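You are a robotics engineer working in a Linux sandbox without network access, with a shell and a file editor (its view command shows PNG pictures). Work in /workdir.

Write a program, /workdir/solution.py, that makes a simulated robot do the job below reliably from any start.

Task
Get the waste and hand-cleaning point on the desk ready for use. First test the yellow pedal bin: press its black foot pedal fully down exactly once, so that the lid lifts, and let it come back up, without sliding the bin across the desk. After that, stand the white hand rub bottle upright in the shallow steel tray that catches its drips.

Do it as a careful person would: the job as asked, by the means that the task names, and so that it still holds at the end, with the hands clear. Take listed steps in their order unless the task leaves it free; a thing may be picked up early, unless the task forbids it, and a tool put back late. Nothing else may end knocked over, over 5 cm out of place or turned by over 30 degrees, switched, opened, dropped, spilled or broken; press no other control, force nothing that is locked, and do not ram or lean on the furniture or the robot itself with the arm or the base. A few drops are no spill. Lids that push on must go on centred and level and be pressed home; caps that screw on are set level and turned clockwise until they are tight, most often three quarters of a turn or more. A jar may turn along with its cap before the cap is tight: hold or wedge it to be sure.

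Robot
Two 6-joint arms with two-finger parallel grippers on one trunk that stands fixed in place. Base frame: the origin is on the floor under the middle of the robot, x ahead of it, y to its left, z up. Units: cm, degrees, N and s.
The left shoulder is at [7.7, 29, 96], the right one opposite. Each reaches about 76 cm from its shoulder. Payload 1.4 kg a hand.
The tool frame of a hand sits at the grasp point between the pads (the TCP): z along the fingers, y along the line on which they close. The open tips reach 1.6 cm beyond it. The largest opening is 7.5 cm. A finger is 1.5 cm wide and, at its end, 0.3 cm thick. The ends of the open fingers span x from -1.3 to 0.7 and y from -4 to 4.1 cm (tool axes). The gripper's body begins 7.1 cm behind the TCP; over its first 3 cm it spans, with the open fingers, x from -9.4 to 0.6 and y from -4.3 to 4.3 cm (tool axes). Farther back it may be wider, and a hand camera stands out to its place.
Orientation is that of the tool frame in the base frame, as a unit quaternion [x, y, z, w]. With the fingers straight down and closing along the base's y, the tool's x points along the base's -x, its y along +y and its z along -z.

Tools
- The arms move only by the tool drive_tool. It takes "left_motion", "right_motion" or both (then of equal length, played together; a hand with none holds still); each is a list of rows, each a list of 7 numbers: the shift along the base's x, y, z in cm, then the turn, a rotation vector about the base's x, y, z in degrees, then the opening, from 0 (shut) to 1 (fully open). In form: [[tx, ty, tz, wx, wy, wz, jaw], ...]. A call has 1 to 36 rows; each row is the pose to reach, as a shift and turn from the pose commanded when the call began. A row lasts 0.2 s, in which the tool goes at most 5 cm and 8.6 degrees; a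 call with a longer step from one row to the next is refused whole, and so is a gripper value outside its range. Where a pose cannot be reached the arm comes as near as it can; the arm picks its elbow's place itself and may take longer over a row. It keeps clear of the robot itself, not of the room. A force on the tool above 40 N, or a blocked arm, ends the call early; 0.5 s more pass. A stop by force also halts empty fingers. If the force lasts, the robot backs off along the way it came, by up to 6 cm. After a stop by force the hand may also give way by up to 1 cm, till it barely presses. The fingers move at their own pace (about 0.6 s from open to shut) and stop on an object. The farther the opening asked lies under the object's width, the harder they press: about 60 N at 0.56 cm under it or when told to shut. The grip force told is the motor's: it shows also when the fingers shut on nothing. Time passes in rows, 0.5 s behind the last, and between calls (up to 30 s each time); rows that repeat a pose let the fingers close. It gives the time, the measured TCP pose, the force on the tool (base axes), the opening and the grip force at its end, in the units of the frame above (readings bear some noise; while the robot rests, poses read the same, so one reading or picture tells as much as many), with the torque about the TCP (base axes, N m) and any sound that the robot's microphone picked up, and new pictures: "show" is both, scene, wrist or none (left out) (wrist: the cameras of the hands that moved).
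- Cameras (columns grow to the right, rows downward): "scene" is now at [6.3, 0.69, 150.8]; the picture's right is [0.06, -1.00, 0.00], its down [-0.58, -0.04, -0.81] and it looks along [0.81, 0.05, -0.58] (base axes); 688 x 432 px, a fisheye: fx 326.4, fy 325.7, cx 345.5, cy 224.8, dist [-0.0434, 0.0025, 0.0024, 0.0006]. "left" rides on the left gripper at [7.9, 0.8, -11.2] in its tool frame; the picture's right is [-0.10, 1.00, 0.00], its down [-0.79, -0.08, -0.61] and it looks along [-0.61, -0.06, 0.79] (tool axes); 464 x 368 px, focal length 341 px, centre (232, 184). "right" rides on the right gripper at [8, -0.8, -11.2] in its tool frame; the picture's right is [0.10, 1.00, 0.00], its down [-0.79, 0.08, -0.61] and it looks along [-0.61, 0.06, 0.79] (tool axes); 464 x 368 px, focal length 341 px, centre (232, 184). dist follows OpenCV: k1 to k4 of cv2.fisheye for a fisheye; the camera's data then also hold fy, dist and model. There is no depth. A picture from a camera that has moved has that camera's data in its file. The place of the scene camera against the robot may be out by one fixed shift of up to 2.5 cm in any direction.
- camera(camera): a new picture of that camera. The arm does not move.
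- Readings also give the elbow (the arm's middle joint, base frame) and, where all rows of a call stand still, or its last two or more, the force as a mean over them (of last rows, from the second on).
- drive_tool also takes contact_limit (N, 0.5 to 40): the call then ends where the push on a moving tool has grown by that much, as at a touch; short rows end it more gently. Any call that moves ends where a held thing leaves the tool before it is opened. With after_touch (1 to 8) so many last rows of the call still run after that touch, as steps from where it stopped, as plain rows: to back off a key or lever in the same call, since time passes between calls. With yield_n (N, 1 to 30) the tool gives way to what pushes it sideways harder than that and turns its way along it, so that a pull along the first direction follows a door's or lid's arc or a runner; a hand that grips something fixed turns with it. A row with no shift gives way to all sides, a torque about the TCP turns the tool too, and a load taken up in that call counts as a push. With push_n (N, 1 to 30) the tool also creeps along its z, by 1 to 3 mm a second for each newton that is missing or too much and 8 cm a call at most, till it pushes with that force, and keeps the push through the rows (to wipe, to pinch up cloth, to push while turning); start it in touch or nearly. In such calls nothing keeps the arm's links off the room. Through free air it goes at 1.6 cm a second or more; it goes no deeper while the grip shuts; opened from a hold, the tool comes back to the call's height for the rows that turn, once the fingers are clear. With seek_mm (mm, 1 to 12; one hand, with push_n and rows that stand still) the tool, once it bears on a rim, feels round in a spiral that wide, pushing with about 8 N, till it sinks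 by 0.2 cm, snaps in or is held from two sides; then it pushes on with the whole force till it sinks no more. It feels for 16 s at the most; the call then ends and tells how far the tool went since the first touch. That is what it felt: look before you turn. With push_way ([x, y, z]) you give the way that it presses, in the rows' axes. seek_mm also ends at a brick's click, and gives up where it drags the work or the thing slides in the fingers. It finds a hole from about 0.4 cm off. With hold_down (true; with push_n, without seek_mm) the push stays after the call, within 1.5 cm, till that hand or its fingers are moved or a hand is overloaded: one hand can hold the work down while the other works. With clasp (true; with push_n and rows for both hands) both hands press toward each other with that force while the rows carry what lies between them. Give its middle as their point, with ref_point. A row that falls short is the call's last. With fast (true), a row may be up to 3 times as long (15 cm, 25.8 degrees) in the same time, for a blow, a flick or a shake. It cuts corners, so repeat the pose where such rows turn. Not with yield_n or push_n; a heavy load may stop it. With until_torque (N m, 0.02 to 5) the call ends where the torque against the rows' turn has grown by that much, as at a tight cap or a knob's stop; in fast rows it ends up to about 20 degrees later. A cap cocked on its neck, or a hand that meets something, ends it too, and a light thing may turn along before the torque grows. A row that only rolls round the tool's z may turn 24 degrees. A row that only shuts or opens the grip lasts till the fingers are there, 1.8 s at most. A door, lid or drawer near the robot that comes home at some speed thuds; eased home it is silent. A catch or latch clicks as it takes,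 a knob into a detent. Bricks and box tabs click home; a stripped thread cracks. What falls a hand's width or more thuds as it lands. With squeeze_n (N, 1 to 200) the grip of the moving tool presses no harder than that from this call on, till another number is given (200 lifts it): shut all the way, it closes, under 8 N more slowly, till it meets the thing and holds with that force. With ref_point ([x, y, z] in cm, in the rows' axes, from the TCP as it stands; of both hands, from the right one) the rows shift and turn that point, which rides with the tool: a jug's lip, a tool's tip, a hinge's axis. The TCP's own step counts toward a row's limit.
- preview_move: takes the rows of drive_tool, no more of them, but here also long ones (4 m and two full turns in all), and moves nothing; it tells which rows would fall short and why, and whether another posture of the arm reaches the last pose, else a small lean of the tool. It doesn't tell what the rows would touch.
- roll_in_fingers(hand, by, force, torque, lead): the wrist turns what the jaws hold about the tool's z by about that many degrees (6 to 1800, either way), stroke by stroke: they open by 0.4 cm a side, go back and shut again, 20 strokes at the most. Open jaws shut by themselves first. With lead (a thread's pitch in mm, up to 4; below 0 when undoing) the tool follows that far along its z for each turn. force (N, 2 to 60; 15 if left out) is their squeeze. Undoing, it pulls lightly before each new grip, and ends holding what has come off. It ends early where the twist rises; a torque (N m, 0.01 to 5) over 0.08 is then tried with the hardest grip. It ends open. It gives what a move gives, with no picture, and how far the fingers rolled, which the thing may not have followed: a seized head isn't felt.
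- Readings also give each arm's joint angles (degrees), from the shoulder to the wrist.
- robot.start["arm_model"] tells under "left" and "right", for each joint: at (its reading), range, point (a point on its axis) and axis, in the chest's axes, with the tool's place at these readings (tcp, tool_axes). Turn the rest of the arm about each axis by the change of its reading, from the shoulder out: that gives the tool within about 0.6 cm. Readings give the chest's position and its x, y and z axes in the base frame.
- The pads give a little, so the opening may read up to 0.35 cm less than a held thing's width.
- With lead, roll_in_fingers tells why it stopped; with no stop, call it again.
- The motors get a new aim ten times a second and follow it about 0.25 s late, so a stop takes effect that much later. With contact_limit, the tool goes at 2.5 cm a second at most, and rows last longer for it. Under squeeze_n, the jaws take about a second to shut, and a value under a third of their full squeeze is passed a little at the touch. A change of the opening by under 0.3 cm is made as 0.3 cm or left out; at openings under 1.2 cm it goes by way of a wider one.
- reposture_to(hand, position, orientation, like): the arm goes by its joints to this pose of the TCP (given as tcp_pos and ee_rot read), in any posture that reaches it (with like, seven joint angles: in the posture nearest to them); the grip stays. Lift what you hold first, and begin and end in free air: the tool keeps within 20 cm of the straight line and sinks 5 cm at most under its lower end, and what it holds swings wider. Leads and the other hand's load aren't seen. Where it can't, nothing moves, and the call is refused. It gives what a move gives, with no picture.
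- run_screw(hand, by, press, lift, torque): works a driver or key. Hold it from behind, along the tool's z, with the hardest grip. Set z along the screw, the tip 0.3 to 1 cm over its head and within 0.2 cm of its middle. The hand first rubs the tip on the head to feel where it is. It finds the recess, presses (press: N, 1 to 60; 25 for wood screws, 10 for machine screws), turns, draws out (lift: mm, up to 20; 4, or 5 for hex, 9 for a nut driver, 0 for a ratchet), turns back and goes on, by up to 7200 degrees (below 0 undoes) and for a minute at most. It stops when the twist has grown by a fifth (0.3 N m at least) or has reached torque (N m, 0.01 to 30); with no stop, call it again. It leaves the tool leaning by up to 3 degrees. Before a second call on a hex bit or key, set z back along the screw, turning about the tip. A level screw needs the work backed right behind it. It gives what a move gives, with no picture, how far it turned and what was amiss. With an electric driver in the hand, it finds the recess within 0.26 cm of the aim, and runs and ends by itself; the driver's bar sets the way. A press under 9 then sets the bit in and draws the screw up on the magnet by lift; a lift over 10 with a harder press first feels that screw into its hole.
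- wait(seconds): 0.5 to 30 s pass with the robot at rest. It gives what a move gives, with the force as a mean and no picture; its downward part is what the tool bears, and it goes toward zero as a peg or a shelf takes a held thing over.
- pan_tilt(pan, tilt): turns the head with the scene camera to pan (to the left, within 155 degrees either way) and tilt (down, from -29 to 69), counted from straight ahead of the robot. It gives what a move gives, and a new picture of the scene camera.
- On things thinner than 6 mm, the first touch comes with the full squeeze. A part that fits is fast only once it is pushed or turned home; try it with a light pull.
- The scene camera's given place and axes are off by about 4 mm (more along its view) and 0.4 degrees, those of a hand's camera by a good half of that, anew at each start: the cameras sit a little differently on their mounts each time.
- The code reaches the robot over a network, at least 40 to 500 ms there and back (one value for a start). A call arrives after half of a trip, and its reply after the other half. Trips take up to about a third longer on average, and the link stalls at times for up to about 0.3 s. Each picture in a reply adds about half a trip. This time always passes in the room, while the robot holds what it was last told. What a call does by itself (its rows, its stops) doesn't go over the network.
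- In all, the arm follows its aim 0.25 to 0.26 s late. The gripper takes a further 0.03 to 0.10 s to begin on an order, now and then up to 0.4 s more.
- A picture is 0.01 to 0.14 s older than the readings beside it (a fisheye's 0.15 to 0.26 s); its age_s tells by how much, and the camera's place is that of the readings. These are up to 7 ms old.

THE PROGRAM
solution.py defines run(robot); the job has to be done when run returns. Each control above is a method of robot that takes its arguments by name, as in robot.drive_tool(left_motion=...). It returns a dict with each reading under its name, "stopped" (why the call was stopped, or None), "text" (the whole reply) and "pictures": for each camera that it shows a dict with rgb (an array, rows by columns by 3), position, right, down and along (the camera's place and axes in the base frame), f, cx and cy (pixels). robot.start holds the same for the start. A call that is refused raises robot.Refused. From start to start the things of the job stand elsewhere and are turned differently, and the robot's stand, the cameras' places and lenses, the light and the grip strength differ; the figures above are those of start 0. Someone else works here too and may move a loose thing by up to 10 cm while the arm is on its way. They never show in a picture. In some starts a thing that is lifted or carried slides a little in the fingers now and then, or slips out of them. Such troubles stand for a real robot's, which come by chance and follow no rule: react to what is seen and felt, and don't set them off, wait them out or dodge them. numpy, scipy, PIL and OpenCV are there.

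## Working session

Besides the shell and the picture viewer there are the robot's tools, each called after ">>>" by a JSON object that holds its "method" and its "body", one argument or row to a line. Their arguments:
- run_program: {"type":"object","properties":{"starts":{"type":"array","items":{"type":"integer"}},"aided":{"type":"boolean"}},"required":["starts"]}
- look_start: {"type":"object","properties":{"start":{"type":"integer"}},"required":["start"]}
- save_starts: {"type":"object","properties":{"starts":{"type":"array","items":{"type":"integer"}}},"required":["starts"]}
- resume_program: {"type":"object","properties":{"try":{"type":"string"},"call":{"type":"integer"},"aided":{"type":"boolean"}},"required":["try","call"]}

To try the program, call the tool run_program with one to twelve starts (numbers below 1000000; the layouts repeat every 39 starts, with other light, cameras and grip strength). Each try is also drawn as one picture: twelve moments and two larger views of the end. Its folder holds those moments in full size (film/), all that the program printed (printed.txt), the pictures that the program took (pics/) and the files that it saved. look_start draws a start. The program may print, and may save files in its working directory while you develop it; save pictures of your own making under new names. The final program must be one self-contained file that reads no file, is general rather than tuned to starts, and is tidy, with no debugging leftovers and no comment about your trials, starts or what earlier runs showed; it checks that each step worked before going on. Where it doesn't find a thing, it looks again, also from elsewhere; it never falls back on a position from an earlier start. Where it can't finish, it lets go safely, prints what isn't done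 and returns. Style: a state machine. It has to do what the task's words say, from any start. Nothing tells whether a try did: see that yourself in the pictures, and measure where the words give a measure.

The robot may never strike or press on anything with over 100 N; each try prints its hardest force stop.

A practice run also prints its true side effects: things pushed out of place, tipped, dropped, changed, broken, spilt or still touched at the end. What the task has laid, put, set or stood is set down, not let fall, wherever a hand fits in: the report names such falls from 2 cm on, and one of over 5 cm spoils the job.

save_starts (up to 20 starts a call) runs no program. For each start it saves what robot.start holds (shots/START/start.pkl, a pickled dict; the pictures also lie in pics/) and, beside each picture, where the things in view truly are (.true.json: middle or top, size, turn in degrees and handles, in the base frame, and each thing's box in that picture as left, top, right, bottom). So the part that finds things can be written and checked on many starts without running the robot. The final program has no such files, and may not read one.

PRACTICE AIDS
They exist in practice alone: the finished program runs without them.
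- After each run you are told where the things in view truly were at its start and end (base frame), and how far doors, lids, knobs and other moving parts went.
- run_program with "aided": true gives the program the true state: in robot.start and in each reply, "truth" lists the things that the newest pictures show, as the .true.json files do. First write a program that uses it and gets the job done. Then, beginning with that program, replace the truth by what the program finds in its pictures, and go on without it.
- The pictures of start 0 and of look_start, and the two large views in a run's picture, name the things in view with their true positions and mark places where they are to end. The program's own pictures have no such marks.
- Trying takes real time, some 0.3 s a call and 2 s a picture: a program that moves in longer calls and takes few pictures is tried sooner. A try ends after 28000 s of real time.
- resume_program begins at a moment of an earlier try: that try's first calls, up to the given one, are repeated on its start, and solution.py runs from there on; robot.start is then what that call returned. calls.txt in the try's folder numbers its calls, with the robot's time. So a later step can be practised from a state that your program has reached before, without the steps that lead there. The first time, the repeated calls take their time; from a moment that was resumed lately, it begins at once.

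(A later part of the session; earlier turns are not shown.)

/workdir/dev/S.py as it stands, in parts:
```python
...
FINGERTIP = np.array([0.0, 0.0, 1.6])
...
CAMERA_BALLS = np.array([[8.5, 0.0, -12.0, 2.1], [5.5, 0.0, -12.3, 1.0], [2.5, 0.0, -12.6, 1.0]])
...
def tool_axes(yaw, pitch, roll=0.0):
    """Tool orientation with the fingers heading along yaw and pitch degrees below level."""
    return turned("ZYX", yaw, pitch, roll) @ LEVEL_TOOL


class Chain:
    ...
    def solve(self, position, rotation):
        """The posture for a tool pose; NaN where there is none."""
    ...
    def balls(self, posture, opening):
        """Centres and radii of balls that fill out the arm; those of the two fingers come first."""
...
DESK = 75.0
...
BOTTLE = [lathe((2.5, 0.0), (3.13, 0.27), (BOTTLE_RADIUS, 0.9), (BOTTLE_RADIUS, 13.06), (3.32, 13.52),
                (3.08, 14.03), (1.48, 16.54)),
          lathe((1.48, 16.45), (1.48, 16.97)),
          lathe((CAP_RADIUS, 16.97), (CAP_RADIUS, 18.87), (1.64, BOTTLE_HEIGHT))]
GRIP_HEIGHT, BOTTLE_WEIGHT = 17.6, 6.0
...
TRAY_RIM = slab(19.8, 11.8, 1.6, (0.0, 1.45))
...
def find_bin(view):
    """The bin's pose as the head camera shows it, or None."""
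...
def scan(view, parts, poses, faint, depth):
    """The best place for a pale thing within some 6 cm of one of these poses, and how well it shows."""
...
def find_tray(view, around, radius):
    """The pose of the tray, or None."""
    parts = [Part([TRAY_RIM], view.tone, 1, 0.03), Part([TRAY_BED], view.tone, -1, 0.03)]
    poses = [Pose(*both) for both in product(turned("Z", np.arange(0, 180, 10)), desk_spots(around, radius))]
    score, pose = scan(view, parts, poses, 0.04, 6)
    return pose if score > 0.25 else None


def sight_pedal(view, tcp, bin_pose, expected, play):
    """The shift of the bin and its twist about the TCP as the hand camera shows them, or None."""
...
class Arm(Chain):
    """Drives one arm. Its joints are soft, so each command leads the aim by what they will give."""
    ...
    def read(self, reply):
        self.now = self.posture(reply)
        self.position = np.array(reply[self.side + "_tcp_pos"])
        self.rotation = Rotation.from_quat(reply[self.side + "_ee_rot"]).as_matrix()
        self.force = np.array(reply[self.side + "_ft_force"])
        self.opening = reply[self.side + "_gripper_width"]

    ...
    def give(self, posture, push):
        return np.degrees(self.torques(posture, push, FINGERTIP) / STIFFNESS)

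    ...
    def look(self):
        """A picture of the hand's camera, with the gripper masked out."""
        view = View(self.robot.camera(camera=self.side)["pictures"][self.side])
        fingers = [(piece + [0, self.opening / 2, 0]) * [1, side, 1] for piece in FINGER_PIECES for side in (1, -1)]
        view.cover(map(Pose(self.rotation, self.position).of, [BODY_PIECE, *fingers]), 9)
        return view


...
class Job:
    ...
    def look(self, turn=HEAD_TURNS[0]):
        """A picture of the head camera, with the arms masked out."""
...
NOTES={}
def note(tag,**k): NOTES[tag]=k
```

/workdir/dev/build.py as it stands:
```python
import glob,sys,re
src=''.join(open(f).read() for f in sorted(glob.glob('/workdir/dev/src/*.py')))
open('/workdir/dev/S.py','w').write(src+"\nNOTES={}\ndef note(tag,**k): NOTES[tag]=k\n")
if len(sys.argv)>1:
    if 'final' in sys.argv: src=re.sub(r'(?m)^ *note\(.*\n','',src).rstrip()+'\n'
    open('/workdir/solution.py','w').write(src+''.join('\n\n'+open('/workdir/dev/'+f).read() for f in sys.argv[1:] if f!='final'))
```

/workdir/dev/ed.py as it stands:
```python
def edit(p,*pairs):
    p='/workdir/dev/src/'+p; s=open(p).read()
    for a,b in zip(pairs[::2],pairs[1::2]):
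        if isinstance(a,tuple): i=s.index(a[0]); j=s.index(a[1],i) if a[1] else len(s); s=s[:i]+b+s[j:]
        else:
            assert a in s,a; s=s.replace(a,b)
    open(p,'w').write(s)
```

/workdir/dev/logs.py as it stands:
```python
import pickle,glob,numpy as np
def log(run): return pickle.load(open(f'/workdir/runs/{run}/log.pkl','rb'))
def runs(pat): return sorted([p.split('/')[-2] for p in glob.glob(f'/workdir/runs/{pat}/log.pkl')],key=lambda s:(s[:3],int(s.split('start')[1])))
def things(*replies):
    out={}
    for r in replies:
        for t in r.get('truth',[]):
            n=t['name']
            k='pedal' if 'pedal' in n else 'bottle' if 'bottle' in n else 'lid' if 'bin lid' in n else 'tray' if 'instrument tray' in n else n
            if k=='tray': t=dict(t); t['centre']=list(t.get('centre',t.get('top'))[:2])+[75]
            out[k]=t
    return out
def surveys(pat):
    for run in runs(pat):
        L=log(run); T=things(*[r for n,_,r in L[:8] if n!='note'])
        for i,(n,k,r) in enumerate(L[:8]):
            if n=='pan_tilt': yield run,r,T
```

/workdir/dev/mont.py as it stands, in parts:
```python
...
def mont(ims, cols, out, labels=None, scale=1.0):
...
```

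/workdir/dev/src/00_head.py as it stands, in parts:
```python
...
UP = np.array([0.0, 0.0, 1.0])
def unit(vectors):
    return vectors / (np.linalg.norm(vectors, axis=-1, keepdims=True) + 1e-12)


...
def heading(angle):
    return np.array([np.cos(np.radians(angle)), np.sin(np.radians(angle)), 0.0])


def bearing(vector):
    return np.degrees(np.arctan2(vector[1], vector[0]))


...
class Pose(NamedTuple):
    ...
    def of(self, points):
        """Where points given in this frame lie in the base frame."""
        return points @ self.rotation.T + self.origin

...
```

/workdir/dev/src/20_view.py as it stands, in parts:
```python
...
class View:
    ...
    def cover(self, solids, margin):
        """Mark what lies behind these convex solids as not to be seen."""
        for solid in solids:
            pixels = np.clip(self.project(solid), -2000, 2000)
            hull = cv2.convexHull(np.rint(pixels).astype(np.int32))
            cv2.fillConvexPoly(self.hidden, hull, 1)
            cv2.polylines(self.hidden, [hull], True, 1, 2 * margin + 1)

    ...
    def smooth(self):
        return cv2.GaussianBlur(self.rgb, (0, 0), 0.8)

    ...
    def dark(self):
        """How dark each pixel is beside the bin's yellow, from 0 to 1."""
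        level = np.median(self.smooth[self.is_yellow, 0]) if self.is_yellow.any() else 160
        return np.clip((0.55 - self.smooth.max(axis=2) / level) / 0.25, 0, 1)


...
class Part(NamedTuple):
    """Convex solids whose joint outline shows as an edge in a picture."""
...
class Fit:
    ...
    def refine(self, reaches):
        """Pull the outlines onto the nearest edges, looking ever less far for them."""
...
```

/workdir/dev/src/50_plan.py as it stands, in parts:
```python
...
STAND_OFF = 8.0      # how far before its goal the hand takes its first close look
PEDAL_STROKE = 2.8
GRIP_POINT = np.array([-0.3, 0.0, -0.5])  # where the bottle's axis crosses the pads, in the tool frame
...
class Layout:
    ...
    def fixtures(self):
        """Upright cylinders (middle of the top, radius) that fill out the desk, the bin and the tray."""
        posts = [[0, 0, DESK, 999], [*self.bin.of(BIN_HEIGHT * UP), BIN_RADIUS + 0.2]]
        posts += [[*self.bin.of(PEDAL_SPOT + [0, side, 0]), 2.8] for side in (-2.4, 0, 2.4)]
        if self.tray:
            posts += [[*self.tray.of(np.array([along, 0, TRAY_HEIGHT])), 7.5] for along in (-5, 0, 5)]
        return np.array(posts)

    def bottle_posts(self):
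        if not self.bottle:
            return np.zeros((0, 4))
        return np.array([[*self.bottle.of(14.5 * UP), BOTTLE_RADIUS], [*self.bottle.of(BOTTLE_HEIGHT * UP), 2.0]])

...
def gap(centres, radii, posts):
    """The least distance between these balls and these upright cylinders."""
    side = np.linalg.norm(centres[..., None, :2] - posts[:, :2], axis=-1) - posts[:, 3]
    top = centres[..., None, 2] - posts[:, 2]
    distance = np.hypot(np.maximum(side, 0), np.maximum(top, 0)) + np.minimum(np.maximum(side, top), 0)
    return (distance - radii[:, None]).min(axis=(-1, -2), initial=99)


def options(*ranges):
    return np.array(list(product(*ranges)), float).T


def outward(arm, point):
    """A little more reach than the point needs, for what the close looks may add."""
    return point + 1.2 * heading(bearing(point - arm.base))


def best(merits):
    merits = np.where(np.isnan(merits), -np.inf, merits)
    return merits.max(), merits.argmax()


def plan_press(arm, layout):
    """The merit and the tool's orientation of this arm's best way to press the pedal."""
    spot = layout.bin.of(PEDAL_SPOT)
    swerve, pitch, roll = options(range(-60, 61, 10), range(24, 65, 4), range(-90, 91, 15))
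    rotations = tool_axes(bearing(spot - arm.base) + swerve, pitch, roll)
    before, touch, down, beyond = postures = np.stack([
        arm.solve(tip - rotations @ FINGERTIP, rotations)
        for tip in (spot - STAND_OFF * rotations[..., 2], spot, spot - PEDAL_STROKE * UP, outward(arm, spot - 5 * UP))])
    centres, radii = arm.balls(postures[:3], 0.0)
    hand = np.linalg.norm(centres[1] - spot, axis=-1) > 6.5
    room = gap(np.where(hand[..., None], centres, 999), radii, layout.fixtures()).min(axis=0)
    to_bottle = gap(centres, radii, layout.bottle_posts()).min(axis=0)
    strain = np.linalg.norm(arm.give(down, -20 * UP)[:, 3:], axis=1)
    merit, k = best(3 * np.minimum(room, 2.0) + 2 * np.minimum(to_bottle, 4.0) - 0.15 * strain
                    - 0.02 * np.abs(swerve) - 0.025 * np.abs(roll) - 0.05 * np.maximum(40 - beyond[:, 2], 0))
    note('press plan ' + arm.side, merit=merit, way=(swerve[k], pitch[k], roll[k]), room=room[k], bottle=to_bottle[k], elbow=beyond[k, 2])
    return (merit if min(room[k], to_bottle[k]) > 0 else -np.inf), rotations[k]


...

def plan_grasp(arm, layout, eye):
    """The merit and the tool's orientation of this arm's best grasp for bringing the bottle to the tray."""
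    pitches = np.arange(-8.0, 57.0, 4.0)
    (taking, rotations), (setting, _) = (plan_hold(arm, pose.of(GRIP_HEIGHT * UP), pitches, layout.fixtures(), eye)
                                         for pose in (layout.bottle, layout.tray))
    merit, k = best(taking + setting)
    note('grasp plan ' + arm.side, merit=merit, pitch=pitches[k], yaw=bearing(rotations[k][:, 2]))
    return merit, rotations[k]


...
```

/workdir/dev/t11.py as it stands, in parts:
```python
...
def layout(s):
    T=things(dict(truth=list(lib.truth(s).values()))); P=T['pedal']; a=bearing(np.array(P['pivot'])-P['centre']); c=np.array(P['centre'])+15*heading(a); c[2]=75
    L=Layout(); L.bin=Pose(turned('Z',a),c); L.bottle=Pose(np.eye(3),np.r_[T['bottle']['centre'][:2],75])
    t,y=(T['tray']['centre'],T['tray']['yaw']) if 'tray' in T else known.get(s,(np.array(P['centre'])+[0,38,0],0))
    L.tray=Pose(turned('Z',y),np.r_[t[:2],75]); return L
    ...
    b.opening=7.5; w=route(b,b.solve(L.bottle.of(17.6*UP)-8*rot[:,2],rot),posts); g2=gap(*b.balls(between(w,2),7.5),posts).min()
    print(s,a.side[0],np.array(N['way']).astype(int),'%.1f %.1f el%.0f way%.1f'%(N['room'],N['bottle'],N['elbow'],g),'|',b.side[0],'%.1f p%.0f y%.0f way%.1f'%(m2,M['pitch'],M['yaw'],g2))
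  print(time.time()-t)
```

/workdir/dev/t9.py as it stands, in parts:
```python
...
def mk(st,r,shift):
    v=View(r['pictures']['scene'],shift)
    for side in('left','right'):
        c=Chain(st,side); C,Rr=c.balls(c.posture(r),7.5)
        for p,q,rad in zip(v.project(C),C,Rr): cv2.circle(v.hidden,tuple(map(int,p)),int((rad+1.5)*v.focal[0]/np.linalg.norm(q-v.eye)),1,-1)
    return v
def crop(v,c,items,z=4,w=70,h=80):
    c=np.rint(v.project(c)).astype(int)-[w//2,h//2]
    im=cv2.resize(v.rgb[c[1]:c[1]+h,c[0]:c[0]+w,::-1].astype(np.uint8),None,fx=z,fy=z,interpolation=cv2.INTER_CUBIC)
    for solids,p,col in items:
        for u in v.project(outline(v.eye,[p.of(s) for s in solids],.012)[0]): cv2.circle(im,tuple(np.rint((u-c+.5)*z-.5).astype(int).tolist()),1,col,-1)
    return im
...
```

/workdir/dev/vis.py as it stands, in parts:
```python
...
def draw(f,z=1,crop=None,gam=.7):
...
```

>>> {"method": "run_program", "body": {
  "starts": [39,41,44,47,56,67,70,72],
  "aided": true
}}

```text
start 39: the program ran to its end; ended at 128 s after 72 calls; force stops 0; side effects: none; picture: runs/013_start39/film.png
truly, at the start (base frame, cm): soiled waste bin pedal middle [73.6, -9.7, 78.9], turned to -0.0 degrees (shut 0.0, open 6.0); hand rub bottle middle [66.0, 3.1, 84.5], turned 83.0 degrees; instrument tray top [69.9, 28.9, 75.3], turned 12.0 degrees; instrument tray middle [69.9, 28.9, 75.9], turned 12.0 degrees
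truly, at the end (base frame, cm): soiled waste bin pedal middle [73.6, -9.7, 78.9], turned to -0.0 degrees (shut 0.0, open 6.0); hand rub bottle middle [70.4, 29.0, 84.9], turned 105.0 degrees; instrument tray top [69.9, 28.9, 75.3], turned 12.0 degrees
truly, parts that move: soiled waste bin pedal turns from 0 (shut) to 6 (open) degrees: -0 at the start, -0 to 6.5 on the way, -0 at the end; soiled waste bin lid turns from 0 (shut) to 94 (open) degrees: -0 at the start, -0 to 19.5 on the way, -0 at the end; desk phone nine key slides from 0 (shut) to 2 (open) mm: -0 at the start, -0 to -0 on the way, -0 at the end

start 41: the program ran to its end; ended at 138 s after 72 calls; force stops 0; side effects: none; picture: runs/013_start41/film.png
truly, at the start (base frame, cm): soiled waste bin pedal middle [70.4, -14.6, 78.9], turned to -0.0 degrees (shut 0.0, open 6.0); hand rub bottle middle [60.9, -3.3, 84.5], turned 56.0 degrees; instrument tray top [61.8, 14.2, 75.3], turned 143.0 degrees; instrument tray middle [61.8, 14.2, 75.9], turned 143.0 degrees
truly, at the end (base frame, cm): soiled waste bin pedal middle [70.4, -14.6, 78.9], turned to -0.0 degrees (shut 0.0, open 6.0); hand rub bottle middle [61.3, 14.7, 84.9], turned 72.0 degrees
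truly, parts that move: soiled waste bin pedal turns from 0 (shut) to 6 (open) degrees: -0 at the start, -0 to 6.5 on the way, -0 at the end; soiled waste bin lid turns from 0 (shut) to 94 (open) degrees: -0 at the start, -0 to 32.6 on the way, -0 at the end; desk phone nine key slides from 0 (shut) to 2 (open) mm: -0 at the start, -0 to -0 on the way, -0 at the end

start 44: the program ran to its end; ended at 113 s after 66 calls; force stops 0; side effects: none; picture: runs/013_start44/film.png
truly, at the start (base frame, cm): soiled waste bin pedal middle [37.3, -68.6, 78.9], turned to -0.0 degrees (shut 0.0, open 6.0); hand rub bottle middle [38.7, -54.7, 84.5], turned -48.0 degrees; instrument tray top [61.2, -42.4, 75.3], turned -137.0 degrees; instrument tray middle [61.2, -42.4, 75.9], turned -137.0 degrees
truly, at the end (base frame, cm): soiled waste bin pedal middle [37.3, -68.6, 78.9], turned to -0.0 degrees (shut 0.0, open 6.0); hand rub bottle middle [61.2, -43.2, 84.9], turned -22.0 degrees; instrument tray top [61.2, -42.4, 75.3], turned -137.0 degrees
truly, parts that move: soiled waste bin pedal turns from 0 (shut) to 6 (open) degrees: -0 at the start, -0 to 6.5 on the way, -0 at the end; soiled waste bin lid turns from 0 (shut) to 94 (open) degrees: -0 at the start, -0 to 20.5 on the way, -0 at the end; desk phone zero key slides from 0 (shut) to 2 (open) mm: -0 at the start, -0 to -0 on the way, -0 at the end; desk phone nine key slides from 0 (shut) to 2 (open) mm: -0 at the start, -0 to -0 on the way, -0 at the end; cove light switch turns from -9 (shut) to 9 (open) degrees: 9 at the start, 9 to 9 on the way, 9 at the end

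start 47: the program ran to its end; ended at 241 s after 113 calls; force stops 0; side effects: none; picture: runs/013_start47/film.png
truly, at the start (base frame, cm): soiled waste bin pedal middle [60.3, 36.6, 78.9], turned to -0.0 degrees (shut 0.0, open 6.0); hand rub bottle middle [37.9, 38.6, 84.5], turned 79.0 degrees; instrument tray top [44.5, 60.1, 75.3], turned -81.0 degrees; instrument tray middle [44.5, 60.1, 75.9], turned -81.0 degrees
truly, at the end (base frame, cm): soiled waste bin pedal middle [60.3, 36.6, 78.9], turned to -0.0 degrees (shut 0.0, open 6.0); hand rub bottle middle [44.3, 60.1, 84.9], turned 94.0 degrees; sweet jar middle [11.1, 96.0, 93.6], turned -43.0 degrees
truly, parts that move: soiled waste bin pedal turns from 0 (shut) to 6 (open) degrees: -0 at the start, -0 to 6.5 on the way, -0 at the end; soiled waste bin lid turns from 0 (shut) to 94 (open) degrees: -0 at the start, -0 to 27.3 on the way, -0 at the end
CARRY_BOTTLE: the left arm stopped: stopped in row 3 (left hand): the held thing left the tool; the commanded pose is now the measured one
LIFT_BOTTLE: the left arm stopped: stopped in row 10 (left hand): the held thing left the tool; the commanded pose is now the measured one
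SET_BOTTLE_DOWN: the left arm stopped: left hand out of reach, approached as far as the arm can

start 56: the program ran to its end; ended at 135 s after 65 calls; force stops 0; side effects: none; picture: runs/013_start56/film.png
truly, at the start (base frame, cm): soiled waste bin pedal middle [56.3, -13.3, 78.9], turned to -0.0 degrees (shut 0.0, open 6.0); hand rub bottle middle [54.7, 4.4, 84.5], turned 10.0 degrees; instrument tray top [60.4, 17.3, 75.3], turned -8.0 degrees; instrument tray middle [60.4, 17.3, 75.9], turned -8.0 degrees
truly, at the end (base frame, cm): soiled waste bin pedal middle [56.3, -13.3, 78.9], turned to -0.0 degrees (shut 0.0, open 6.0); hand rub bottle middle [60.3, 17.0, 84.9], turned 23.0 degrees
truly, parts that move: soiled waste bin pedal turns from 0 (shut) to 6 (open) degrees: -0 at the start, -0 to 6.5 on the way, -0 at the end; soiled waste bin lid turns from 0 (shut) to 94 (open) degrees: -0 at the start, -0 to 20.7 on the way, -0 at the end; desk phone nine key slides from 0 (shut) to 2 (open) mm: -0 at the start, -0 to -0 on the way, -0 at the end

start 67: the program ran to its end; ended at 169 s after 92 calls; force stops 0; side effects: counter rub tipped; picture: runs/013_start67/film.png
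truly, at the start (base frame, cm): soiled waste bin pedal middle [59.6, -18.8, 78.9], turned to -0.0 degrees (shut 0.0, open 6.0); hand rub bottle middle [56.0, -11.0, 84.5], turned 150.0 degrees; instrument tray middle [69.6, 21.0, 75.9], turned -94.0 degrees
truly, at the end (base frame, cm): soiled waste bin pedal middle [59.6, -18.8, 78.9], turned to -0.0 degrees (shut 0.0, open 6.0); hand rub bottle middle [70.6, 4.4, 79.0], turned -168.0 degrees; instrument tray top [69.6, 21.0, 75.3], turned -94.0 degrees
truly, parts that move: soiled waste bin pedal turns from 0 (shut) to 6 (open) degrees: -0 at the start, -0 to 6.5 on the way, -0 at the end; soiled waste bin lid turns from 0 (shut) to 94 (open) degrees: -0 at the start, -0 to 29.3 on the way, -0 at the end
SET_BOTTLE_DOWN: the left arm stopped: left hand out of reach, approached as far as the arm can
SURVEY: the bottle is not to be seen
SURVEY: the bottle is not to be seen
SURVEY: the bottle is not to be seen
Not done: the bottle does not stand in the tray.

start 70: the program ran to its end; ended at 100 s after 46 calls; force stops 0; side effects: none; picture: runs/013_start70/film.png
truly, at the start (base frame, cm): soiled waste bin pedal middle [64.3, -17.5, 78.9], turned to -0.0 degrees (shut 0.0, open 6.0); hand rub bottle middle [75.7, 0.7, 84.5], turned 154.0 degrees; instrument tray top [64.5, 25.9, 75.3], turned -45.0 degrees; instrument tray middle [64.5, 25.9, 75.9], turned -45.0 degrees
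truly, at the end (base frame, cm): soiled waste bin pedal middle [64.3, -17.5, 78.9], turned to -0.0 degrees (shut 0.0, open 6.0); hand rub bottle middle [75.7, 0.7, 84.5], turned 154.0 degrees; instrument tray top [64.5, 25.9, 75.3], turned -45.0 degrees
truly, parts that move: soiled waste bin pedal turns from 0 (shut) to 6 (open) degrees: -0 at the start, -0 to 6.5 on the way, -0 at the end; soiled waste bin lid turns from 0 (shut) to 94 (open) degrees: -0 at the start, -0 to 19.9 on the way, -0 at the end
REACH_FOR_BOTTLE: neither hand has a free way there
REACH_FOR_BOTTLE: neither hand has a free way there
REACH_FOR_BOTTLE: neither hand has a free way there
REACH_FOR_BOTTLE: neither hand has a free way there
Not done: the bottle does not stand in the tray.

start 72: the program ran to its end; ended at 82 s after 41 calls; force stops 0; side effects: none; picture: runs/013_start72/film.png
truly, at the start (base frame, cm): soiled waste bin pedal middle [33.9, -64.0, 78.9], turned to -0.0 degrees (shut 0.0, open 6.0); hand rub bottle middle [33.9, -54.0, 84.5], turned 59.0 degrees; instrument tray top [59.7, -34.6, 75.3], turned 78.0 degrees; instrument tray middle [59.7, -34.6, 75.9], turned 78.0 degrees
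truly, at the end (base frame, cm): soiled waste bin pedal middle [33.9, -64.0, 78.9], turned to -0.0 degrees (shut 0.0, open 6.0); hand rub bottle middle [33.9, -54.0, 84.5], turned 59.0 degrees; instrument tray top [59.7, -34.6, 75.3], turned 78.0 degrees; treatment plan sheet middle [11.9, -87.4, 75.0], its own corners [[-6.2, -86.4, 75.0], [5.0, -104.2, 75.1], [30.1, -88.3, 75.1], [18.9, -70.6, 75.0]], 100% lying open
truly, parts that move: soiled waste bin pedal turns from 0 (shut) to 6 (open) degrees: -0 at the start, -0 to -0 on the way, -0 at the end; soiled waste bin lid turns from 0 (shut) to 94 (open) degrees: -0 at the start, -0 to -0 on the way, -0 at the end
AIM_AT_PEDAL: the hand does not see the pedal
AIM_AT_PEDAL: the hand does not see the pedal
AIM_AT_PEDAL: the hand does not see the pedal
AIM_AT_PEDAL: the hand does not see the pedal
Not done: the pedal bin has not passed its test.
Not done: the bottle does not stand in the tray.
```

```bash
cd /workdir/dev; python3 tl.py 013_start67 LIFT SURVEY; python3 tl.py 013_start47 LIFT SURVEY; python3 - <<'E'
import sys; sys.path.insert(0,'/workdir/dev')
from logs import *
for run in('013_start47','013_start67'):
  for n,k,r in log(run):
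    if n=='drive_tool' and any('out of reach' in x for x in r): print([v for x,v in r.items() if 'out of reach' in x],r['left_joint angles'],np.round(k['left_motion'][:2],2))
E
```

```text
== 013_start67
LIFT_BOTTLE
  92.6 [ 56.1 -12.3  94.1] p29.7 [0 0 0] 3.22 
    left -0.0 [55.9, -11.0, 84.5] 0
      cap 0.7 [1.] [ 0.   0.  -0.1  0.3 -0.4]
  96.1 [ 56.4 -12.3  95.3] p28.8 [-2  2 -7] 3.22 
  97.7 [ 56.6 -12.3  98.5] p28.5 [-1  0 -8] 3.22 
CARRY_BOTTLE
    left -0.0 [56.4, -11.3, 88.6] 1
      cap 0.56 [1.] [-0.1  0.   0.  -0.3 -0.5]
  99.3 [ 56.1 -12.6  98.2] p29.4 [ 5 -4 -4] 3.22 
  103.9 [70.  20.2 99.1] p28.9 [-8  1 -6] 3.22 
  104.9 [70.2 20.2 98.3] p29.8 [-2 -1 -4] 3.22 
  105.9 [70.1 20.2 98.1] p30.2 [-2  1 -5] 3.22 
    scene -0.0 [69.6, 20.3, 88.8] 1
      scan 0.47
SET_BOTTLE_DOWN
    left -0.0 [69.6, 20.3, 88.8] 1
      cap 0.48 [0.9] [-0.  -0.1 -0.   0.7 -0.9]
  108.8 [70.3 20.3 94.5] p30.5 [ 1  0 -3] 3.22 
  112.2 [70.4 20.1 94. ] p30.2 [-3  1  1] 3.22 
    scene -0.0 [69.7, 20.1, 85.0] 2
  113.8 [70.5 20.1 94.1] p29.9 [ 2 -1  1] 7.5 
WITHDRAW
  118.6 [ 56.5 -13.  102.5] p19.8 [-6  5 -2] 7.5 
  121.0 [ 56.7 -13.4  98.7] p19.4 [1 0 2] 7.5 
  124.4 [ 55.3 -12.3  91.9] p29.7 [-2  2  2] 7.5 
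  126.2 [50.1 -7.2 94.8] p31.2 [ 4 -3  0] 7.5 
  132.4 [19.6 51.6 98.2] p79.4 [-1 -2  0] 7.5 
== 013_start47
LIFT_BOTTLE
  113.1 [37.9 38.9 93. ] p33.0 [ 1  0 -1] 3.33 
    left -0.0 [37.9, 38.7, 84.5] 0
      cap 0.6 [1.] [-0.1  0.1 -0.   0.3 -0.6]
  116.7 [38.2 39.  94.2] p31.1 [ 0  0 -9] 3.33 
  118.6 [38.6 38.9 97.7] p30.9 [ 1  0 -8] 3.33 
CARRY_BOTTLE
    left -0.0 [38.6, 38.9, 89.1] 2
      cap 0.53 [1.] [-0.  -0.   0.   0.1 -1. ]
  120.9 [39.1 39.4 99.5] p26.7 [-2 -1 -1] 0.0 stopped in row 3 (left hand): the held thing left the tool; the commanded pose is now the measured one
WITHDRAW
  123.1 [ 32.1  37.5 103. ] p26.5 [ 0  1 -3] 0.0 
  128.3 [  0.4  55.6 101.2] p78.1 [-1  4  1] 0.0 
LIFT_BOTTLE
  155.9 [38.1 39.1 93. ] p32.7 [-2  0  1] 3.33 
    left -0.0 [38.2, 38.9, 84.5] 0
      cap 0.61 [1.] [-0.2  0.1 -0.1  0.6 -0.5]
  159.7 [40.2 39.8 97.5] p24.5 [ 0  0 -1] 0.0 stopped in row 10 (left hand): the held thing left the tool; the commanded pose is now the measured one
WITHDRAW
  161.9 [ 33.   38.1 100.8] p24.7 [ 1  0 -2] 0.0 
  167.0 [  0.5  55.5 100.8] p78.7 [0 3 1] 0.0 
LIFT_BOTTLE
  197.3 [38.6 39.3 93. ] p32.8 [1 1 1] 3.33 
    left -0.0 [38.6, 39.1, 84.5] 0
      cap 0.62 [1.] [-0.3  0.1 -0.2  0.8 -0.4]
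  201.1 [38.8 39.2 94. ] p31.3 [ 3  2 -6] 3.33 
  203.1 [38.8 39.1 97.6] p31.1 [ 0  1 -8] 3.33 
CARRY_BOTTLE
    left -0.0 [38.9, 39.2, 89.0] 1
      cap 0.51 [0.9] [ 0.  -0.   0.   0.4 -0.9]
  205.5 [38.7 39.5 97.1] p32.5 [-2 -3 -6] 3.33 
  209.1 [44.1 60.7 97.1] p33.0 [-4 -4 -6] 3.33 
  210.5 [44.  60.5 97. ] p33.4 [-2 -3 -5] 3.33 
    scene -0.0 [44.0, 59.8, 87.8] 2
      scan 0.49
SET_BOTTLE_DOWN
    left -0.0 [44.0, 59.8, 87.8] 2
      cap 0.54 [0.9] [ 0.1  0.  -0.3 -1.1  2.4]
  214.7 [44.  60.4 94. ] p31.1 [-1  1 -2] 3.33 
  217.9 [44.  60.4 93.8] p30.7 [-1  0  4] 3.33 
    scene -0.0 [44.3, 60.0, 84.9] 0
  220.7 [44.  60.5 93.9] p30.5 [ 0 -1  0] 7.51 
WITHDRAW
  224.2 [40.3 39.1 99.8] p21.6 [3 0 2] 7.51 
  227.1 [40.5 39.2 95.4] p22.2 [1 1 1] 7.51 
  230.0 [38.3 38.8 91.2] p30.5 [0 0 3] 7.51 
  232.2 [31.4 36.8 95.2] p31.1 [2 1 1] 7.51 
  237.2 [ 0.2 54.7 99.3] p78.4 [-1  4  3] 7.51 
["row 1 (row 1: the arm can't take that pose from this posture; short by 0.0 cm and 3.0 degrees)"] [-41.5, 13.5, 0.0, 118.0, -10.5, 80.5, -5.0] [[0. 0. 0. 0. 0. 0. 1.]
 [0. 0. 0. 0. 0. 0. 1.]]
["row 1 (row 1: the arm can't take that pose from this posture; short by 0.0 cm and 4.0 degrees)"] [8.6, 48.1, 0.0, 64.2, 7.7, 90.4, 3.4] [[0. 0. 0. 0. 0. 0. 1.]
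 [0. 0. 0. 0. 0. 0. 1.]]
```

```bash
cd /workdir/dev && python3 show.py '013_start72' pedal 4 0.9 0 4; python3 - <<'E'
from logs import *
np.set_printoptions(precision=2,suppress=True,linewidth=200)
for run in runs('013*'):
    L=log(run); print(run,[np.round(r['way']).tolist() for n,k,r in L if n=='note' and k.startswith('press plan') and r['merit']>-99][-1:],*[r['shares'] for n,k,r in L if n=='note' and k=='pedal'][:3],[r['values'] for n,k,r in L if n=='note' and k=='pedal'][-1], max([r['force'] for n,k,r in L if n=='note' and k=='press'],default=0))
for n,k,r in log('013_start39'):
    if n=='drive_tool' and 'left_motion' in k and k['left_motion'][0]==[0,0,0,0,0,0,1]: print([x for x in r if 'left' not in x and 'right' not in x],r['stopped'])
print(L[0][2]['arm_model']['left']['range'])
E
```

```text
013_start72 [0.33 0.49 0.73] [ 2.41 -0.81  0.08 -5.77  3.55 -5.39]
013_start72 [0.34 0.54 0.72] [ 1.8  -1.43  0.12 -5.53  3.33 -3.57]
013_start72 [0.36 0.49 0.79] [ 1.64 -1.24  0.27 -5.48  3.26 -3.26]
013_start72 [0.25 0.64 0.19] [ 1.04 -3.2  -0.32 -3.7   3.47 -6.35]
013_start39 [[-10.0, 32.0, 60.0]] [0.67 0.98 0.83] [0.88 1.   0.73] [0.82 1.   0.59] [-1.98 -0.81  2.26  4.21 -3.08  0.3 ] 14.0
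013_start41 [[0.0, 44.0, 0.0]] [0.9  1.   0.86] [0.86 1.   0.89] [0.59 0.97 0.83] [-0.92 -0.58  0.61 -0.34 -0.61 -0.33] 14.0
013_start44 [[20.0, 44.0, 15.0]] [0.91 0.99 0.9 ] [0.74 1.   0.9 ] [0.59 1.   0.9 ] [-0.29 -1.04  0.67 -2.47  0.94  0.56] 17.0
013_start47 [[30.0, 44.0, 0.0]] [0.93 0.95 1.  ] [0.88 0.97 0.94] [0.61 0.98 0.82] [ 0.59 -0.15  0.91 -1.29 -2.37 -0.22] 17.0
013_start56 [[-10.0, 44.0, 0.0]] [0.84 1.   0.94] [0.8 1.  0.9] [0.59 1.   0.95] [ 0.5   0.77  0.78 -0.72 -1.69 -0.39] 17.0
013_start67 [[20.0, 44.0, 30.0]] [0.91 0.97 0.93] [0.9  0.95 0.83] [0.79 0.94 0.83] [-1.45 -0.36  0.56  1.92 -1.01 -0.03] 17.0
013_start70 [[-10.0, 44.0, 0.0]] [0.84 1.   0.96] [0.8  1.   0.95] [0.57 1.   0.87] [-0.73  0.13 -0.22 -1.12  1.61  3.4 ] 17.0
013_start72 [[30.0, 28.0, 60.0]] [0.33 0.49 0.73] [0.34 0.54 0.72] [0.36 0.49 0.79] [ 0.77 -1.13  0.24 -5.45  2.85 -4.98] 0
['stopped', 'text', 't', 'chest position', 'chest axes', 'head pan, tilt', 'truth', 'pictures'] None
[[-148.0, 173.0], [-88.0, 118.0], [0.0, 0.0], [2.0, 175.0], [-88.0, 88.0], [2.0, 178.0], [-118.0, 118.0]]
```

View /workdir/view/z.png

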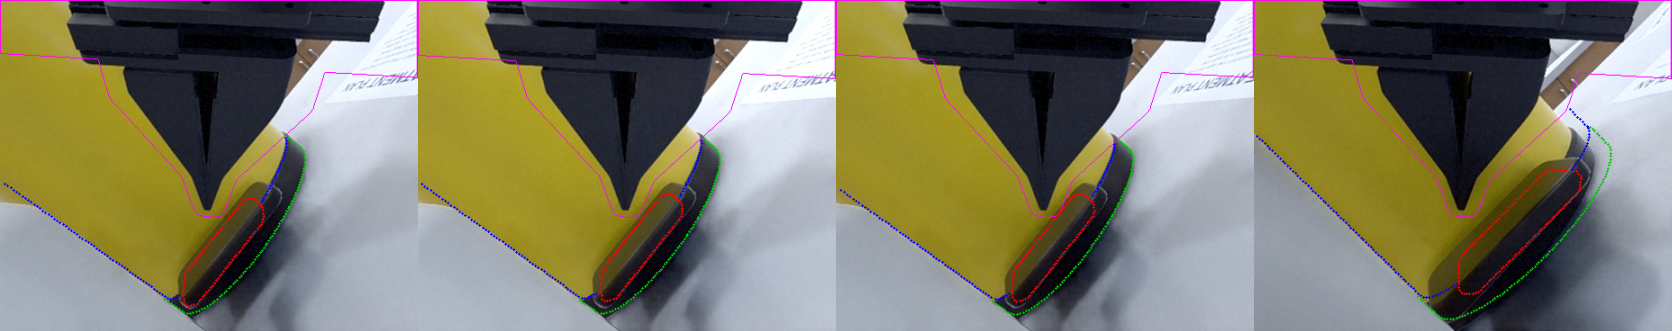

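```bash
cd /workdir/dev && cat > t12.py <<'E'
# replay first pedal looks
from vis import *; from logs import *; import sys
class R:
    def __init__(s,st): s.start=st
    def camera(s,camera): return s.pic
def looks(run,tag):
    L=log(run); rb=R(L[0][2]); arms={h:Arm(rb,h) for h in('left','right')}; k0=0; lay=None
    for n,k,r in L:
        if n=='drive_tool':
            for a in arms.values(): a.read(r)
        if n=='camera': rb.pic=r; side=k['camera']
        if n=='note' and k=='survey': lay={a:(Pose(*b) if b else None) for a,b in r.items()}; k0=0
        if n=='note' and k==tag: yield k0,arms[side],lay,r; k0+=1
if __name__=='__main__':
  ims=[]
  for run in runs(sys.argv[1]):
    for k,a,lay,r in looks(run,'pedal'):
        if k==0: seen=np.zeros(6)
        if seen is None: continue
        seen=sight_pedal(a.look(),a.position,lay['bin'],seen,(1.4,.4,.25)[k]); N=NOTES['pedal']
        if N['shares']@[2,1,1]<2.8 or '72' in run: print(run,k,N['shares'],N['values']); ims.append(draw(N['fit'])[::-1,::-1])
  mont(ims[:4],4,'../view/z.png',scale=.9)
E
python3 - <<'E'
from ed import edit
edit('20_view.py',"(0.55 - self.smooth.max(axis=2) / level) / 0.25","(0.8 - self.smooth.max(axis=2) / level) / 0.3")
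E
python3 build.py; python3 t12.py '01[23]*'
```

```text
012_start56 1 [0.92 0.07 0.  ] [ 0.26  0.43  0.95 -0.29 -3.06  0.65]
012_start56 1 [0.91 0.   0.  ] [ 0.18  0.59  0.99 -0.51 -2.94  0.38]
012_start56 1 [0.92 0.2  0.  ] [ 0.24  0.48  0.94 -0.24 -3.02  0.48]
012_start56 1 [0.9  0.07 0.  ] [ 0.23  0.52  0.97 -0.29 -2.98  0.52]
013_start72 0 [0.31 0.51 0.66] [ 1.8  -1.35  0.01 -5.77  2.94 -3.72]
013_start72 0 [0.72 0.4  0.41] [ 0.06  0.21  0.65 -7.24  2.17 -5.4 ]
013_start72 0 [0.67 0.56 0.32] [ 0.   -0.39  0.47 -6.74  1.2  -3.55]
013_start72 1 [0.77 0.23 0.71] [-0.66 -0.31  0.77 -5.61  0.95 -0.52]
013_start72 0 [0.36 0.58 0.74] [ 1.7  -0.53  0.3  -5.73  2.97 -4.42]
013_start72 1 [0.65 0.1  0.47] [-0.04  0.16  0.78 -6.39  1.88 -4.15]
013_start72 2 [0.6  0.06 0.43] [-0.17  0.25  0.81 -5.66  1.87 -3.51]
```

View /workdir/view/z.png

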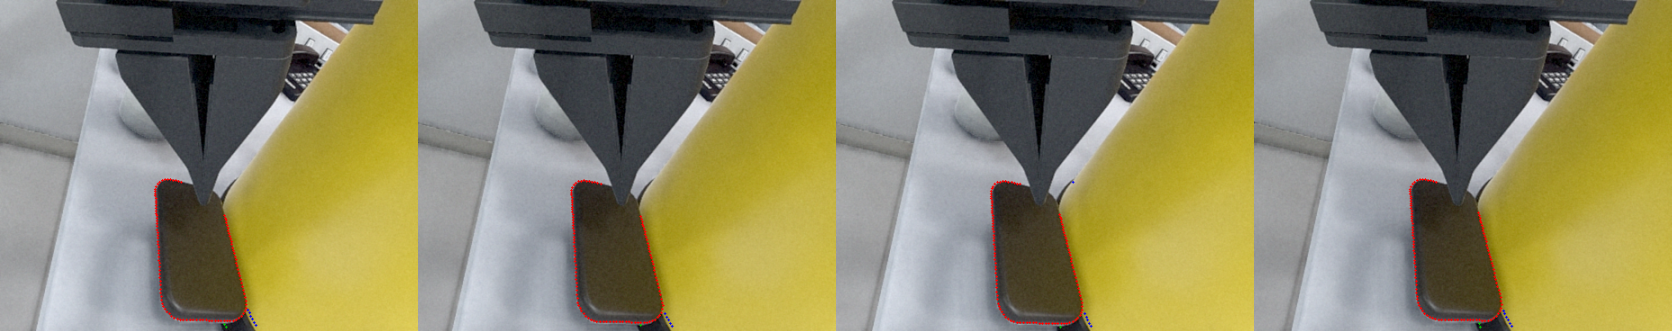

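```bash
cd /workdir/dev && cat > t13.py <<'E'
from t12 import *
ims=[]
for k,a,lay,r in list(looks('013_start72','pedal'))[:2]:
    sight_pedal(a.look(),a.position,lay['bin'],np.zeros(6),1.4); f=NOTES['pedal']['fit']; ims.append(draw(f,2)[::-1,::-1][250:,:800]); print(f.shares,f.values)
    for i in range(3): f.refine((10,10,6,3,2)); print(f.shares,f.values)
ims.append(cv2.cvtColor((255*np.clip(f.view.yellow,0,1)).astype(np.uint8),8)[::-1,::-1]); 
mont(ims,3,'../view/z.png',scale=.7)
E
python3 t13.py
```

```text
[0.18 0.05 0.25] [ 0.51 -1.38 -1.9  -2.11 -1.08 -0.78]
[0.49 0.08 0.4 ] [ 1.07  1.61 -3.37 -8.14 -1.02 -1.93]
[0.47 0.07 0.34] [ 0.35  0.77 -3.66 -8.11 -1.47 -0.67]
[0.48 0.08 0.34] [ 0.15  0.82 -3.87 -8.43 -1.71 -0.46]
[0.47 0.06 0.05] [ 1.27  0.47 -1.08 -5.09  1.11 -0.91]
[0.51 0.08 0.35] [ 0.45  0.72 -3.67 -8.1  -1.48 -0.7 ]
[0.49 0.08 0.35] [ 0.29  0.95 -3.86 -8.45 -1.72 -0.65]
[0.47 0.07 0.35] [ 0.25  0.92 -3.9  -8.45 -1.77 -0.59]
```

View /workdir/view/z.png

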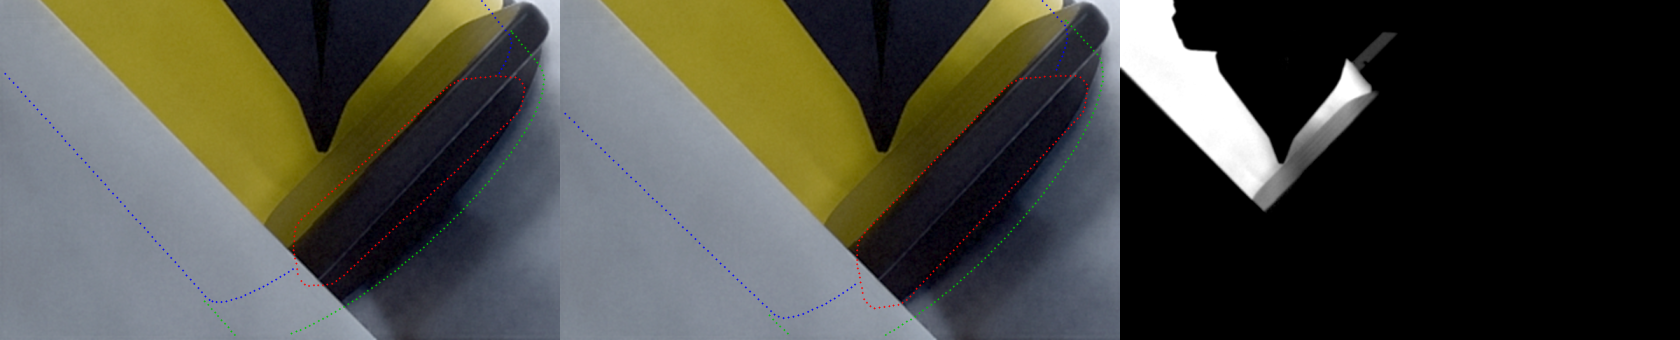

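```bash
cd /workdir/dev && python3 - <<'E'
from ed import edit
edit('50_plan.py',('def outward','def best'),'''def reaches(arm, position, rotations):
    """The postures a little short of a position, and merits for the reach that is left beyond it."""
    outward = heading(bearing(position.reshape(-1, 3)[0] - arm.base))
    postures = np.stack([arm.solve(position + farther * outward, rotations) for farther in (-1.5, 0, 1, 2, 3)])
    return np.where(np.isnan(postures[1]), postures[0], postures[1]), 1.5 * np.isfinite(postures[..., 0]).sum(axis=0)


''',('    swerve, pitch, roll = options','def plan_grasp'),'''    swerve, pitch, roll = options(range(-70, 71, 10), range(16, 69, 4), range(-90, 91, 15))
    rotations = tool_axes(bearing(spot - arm.base) + swerve, pitch, roll)
    touch = spot - rotations @ FINGERTIP
    down, spare = reaches(arm, touch - PEDAL_STROKE * UP, rotations)
    centres, radii = arm.balls(np.stack([arm.solve(touch - STAND_OFF * rotations[..., 2], rotations),
                                         arm.solve(touch, rotations), down]), 0.0)
    hand = np.linalg.norm(centres[1] - spot, axis=-1) > 6.5
    room = gap(np.where(hand[..., None], centres, 999), radii, layout.fixtures()).min(axis=0)
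    to_bottle = gap(centres, radii, layout.bottle_posts()).min(axis=0)
    camera = touch + rotations @ CAMERA_BALLS[0, :3]
    sight = gap(np.linspace(camera, spot, 6, axis=1)[:, :4], np.zeros(4), layout.bottle_posts())
    strain = np.linalg.norm(arm.give(down, -20 * UP)[:, 3:], axis=1)
    merits = (3 * np.minimum(room, 2.0) + 2 * np.minimum(to_bottle, 3.5) + 0.5 * np.minimum(sight, 6.0)
              + 0.5 * np.minimum(camera[:, 2] - spot[2], 4.0) + spare
              - 0.15 * strain - 0.02 * np.abs(swerve) - 0.03 * np.abs(roll))
    merit, k = best(np.where(np.minimum(room, to_bottle) > 0.3, merits, np.nan))
    note('press plan ' + arm.side, merit=merit, way=(swerve[k], pitch[k], roll[k]), room=room[k], bottle=to_bottle[k], elbow=down[k, 2], sight=sight[k], cam=camera[k, 2] - spot[2])
    return merit, rotations[k]


def plan_hold(arm, cap, pitches, posts, eye):
    """For each pitch, the merit and the tool's orientation of the best way to hold the cap there."""
    swerve, pitch = np.meshgrid(np.arange(-60.0, 61.0, 10.0), pitches)
    rotations = tool_axes(bearing(cap - arm.base) + swerve, pitch)
    position = cap - rotations @ GRIP_POINT
    hold, spare = reaches(arm, position, rotations)
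    centres, radii = arm.balls(np.stack([arm.solve(position - STAND_OFF * rotations[..., 2], rotations), hold]), 7.5)
    room = gap(centres, radii, posts).min(axis=0)
    sight = unit(cap - GRIP_HEIGHT * UP - eye)
    to_sight = (np.linalg.norm(np.cross(centres[1] - eye, sight), axis=-1) - radii).min(axis=-1)
    merits = (3 * np.minimum(room, 3.0) + 0.3 * np.minimum(to_sight, 6.0) + spare
              - 0.03 * np.abs(swerve) - 0.03 * np.abs(pitch - 32))
    merits = np.where(room > 0.3, merits, -np.inf)
    return merits.max(axis=1), rotations[np.arange(len(pitches)), merits.argmax(axis=1)]


''')
E
python3 build.py; sed -i "s/'%.1f %.1f el%.0f way%.1f'%(N\['room'\],N\['bottle'\],N\['elbow'\],g)/'%.1f %.1f el%.0f s%.0f c%.0f way%.1f'%(N['room'],N['bottle'],N['elbow'],N['sight'],N['cam'],g)/" t11.py; python3 t11.py | grep -v ' 44 \+0\]'
```

```text
0 r [-10  32  60] 2.1 5.0 el58 s6 c4 way5.7 | l 36.1 p32 y-24 way4.9
2 r [-10  44  30] 2.0 4.1 el56 s6 c4 way6.0 | l 36.3 p32 y-31 way4.9
10 r [ 0 44 15] 1.8 3.3 el100 s7 c4 way6.1 | l 35.9 p32 y-36 way4.9
11 r [ 0 44 15] 1.9 4.1 el70 s8 c4 way6.2 | l 35.5 p24 y-33 way5.0
14 r [ 10  36 -60] 2.0 3.5 el54 s16 c5 way5.6 | l 35.8 p28 y-27 way4.9
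28 r [20 44 30] 1.4 4.2 el95 s6 c4 way5.8 | l 35.9 p36 y-39 way4.9
33 r [40 44 30] 1.1 3.5 el116 s6 c4 way5.7 | r 36.1 p32 y-31 way4.9
0.6688797473907471
```

```bash
cd /workdir/dev && cat > t14.py <<'E'
from t9 import *
ims=[]
for run in runs(sys.argv[1]):
    L=log(run); st=L[0][2]; state=None; first=None
    for n,k,r in L:
        if n=='note' and k=='state': state=r['state']
        if n=='drive_tool': last=r
        if n=='pan_tilt' and first is None: first=(DESK-find_bin(mk(st,r,(0,0,0))).origin[2])*UP
        if n=='note' and k=='survey': lay0={a:(Pose(*b) if b else None) for a,b in r.items()}
        if n=='camera' and k['camera']=='scene' and state[:3] in('CAR','SET'):
            v=mk(st,{**last,**r},first); h=3.9 if state[0]=='C' else .3; T=things(*[x for n,_,x in L[:9] if n!='note'],r)
            parts=[Part(BOTTLE,v.tone,0,.01)]
            s,p=scan(v,parts,[Pose(np.eye(3),lay0['tray'].of(h*UP))],.012,3)
            v.cover([BOTTLE[0]+lay0['tray'].of(h*UP)],3); t=find_tray(v,lay0['tray'].origin,12); sc=max(f[0] for f in NOTES['scan']['fits'])
            true=(np.array(T['bottle']['centre'])-T['tray']['centre'])
            print(run,state[:3],'%.2f'%s,'true',true-[0,0,9.5],'err',(p.origin-t.origin-true)[:2],'tray %.2f'%sc,(t.origin-lay0['tray'].origin)[:2])
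            ims.append(crop(v,p.origin+5*UP,[(BOTTLE,p,(0,0,255)),([TRAY_RIM],t,(0,200,0))]))
mont(ims[:12],6,'../view/z.png')
E
python3 t14.py '013*'
```

```text
013_start39 CAR 0.40 true [0.1 0.3 3.4] err [-0.96 -0.65] tray 0.39 [-0.08  0.01]
013_start39 SET 0.46 true [0.6 0.3 0.5] err [ 0.06 -0.27] tray 0.40 [-0.44 -0.09]
013_start41 CAR 0.61 true [-0.4  0.3  3.9] err [-0.16 -0.25] tray 0.51 [-0.   -0.02]
013_start41 SET 0.53 true [-0.3  0.2  0.5] err [-0.08 -0.04] tray 0.43 [ 0.07 -0.03]
013_start44 CAR 0.53 true [ 0.1 -0.5  4. ] err [-0.17 -0.05] tray 0.49 [ 0.13 -0.05]
013_start44 SET 0.36 true [ 0.1 -0.6  0.5] err [ 2.27 -1.35] tray 0.47 [ 0.11 -0.08]
013_start47 CAR 0.39 true [-0.5 -0.3  3.3] err [-0.6  -0.56] tray 0.49 [-0.03 -0.27]
013_start47 SET 0.30 true [-0.2 -0.1  0.4] err [-1.87 -2.02] tray 0.46 [-0.01 -0.27]
013_start56 CAR 0.66 true [0.2 0.1 4.1] err [-0.14 -0.23] tray 0.41 [0.09 0.07]
013_start56 SET 0.42 true [ 0.1 -0.2  0.5] err [-7.41  4.  ] tray 0.42 [0.09 0.07]
013_start67 CAR 0.33 true [ 0.  -0.7  4.3] err [-6.07  4.63] tray 0.48 [-0.03  0.01]
013_start67 SET 0.27 true [ 0.1 -0.9  0.5] err [-2.39  6.03] tray 0.40 [-0.01  0.09]
```

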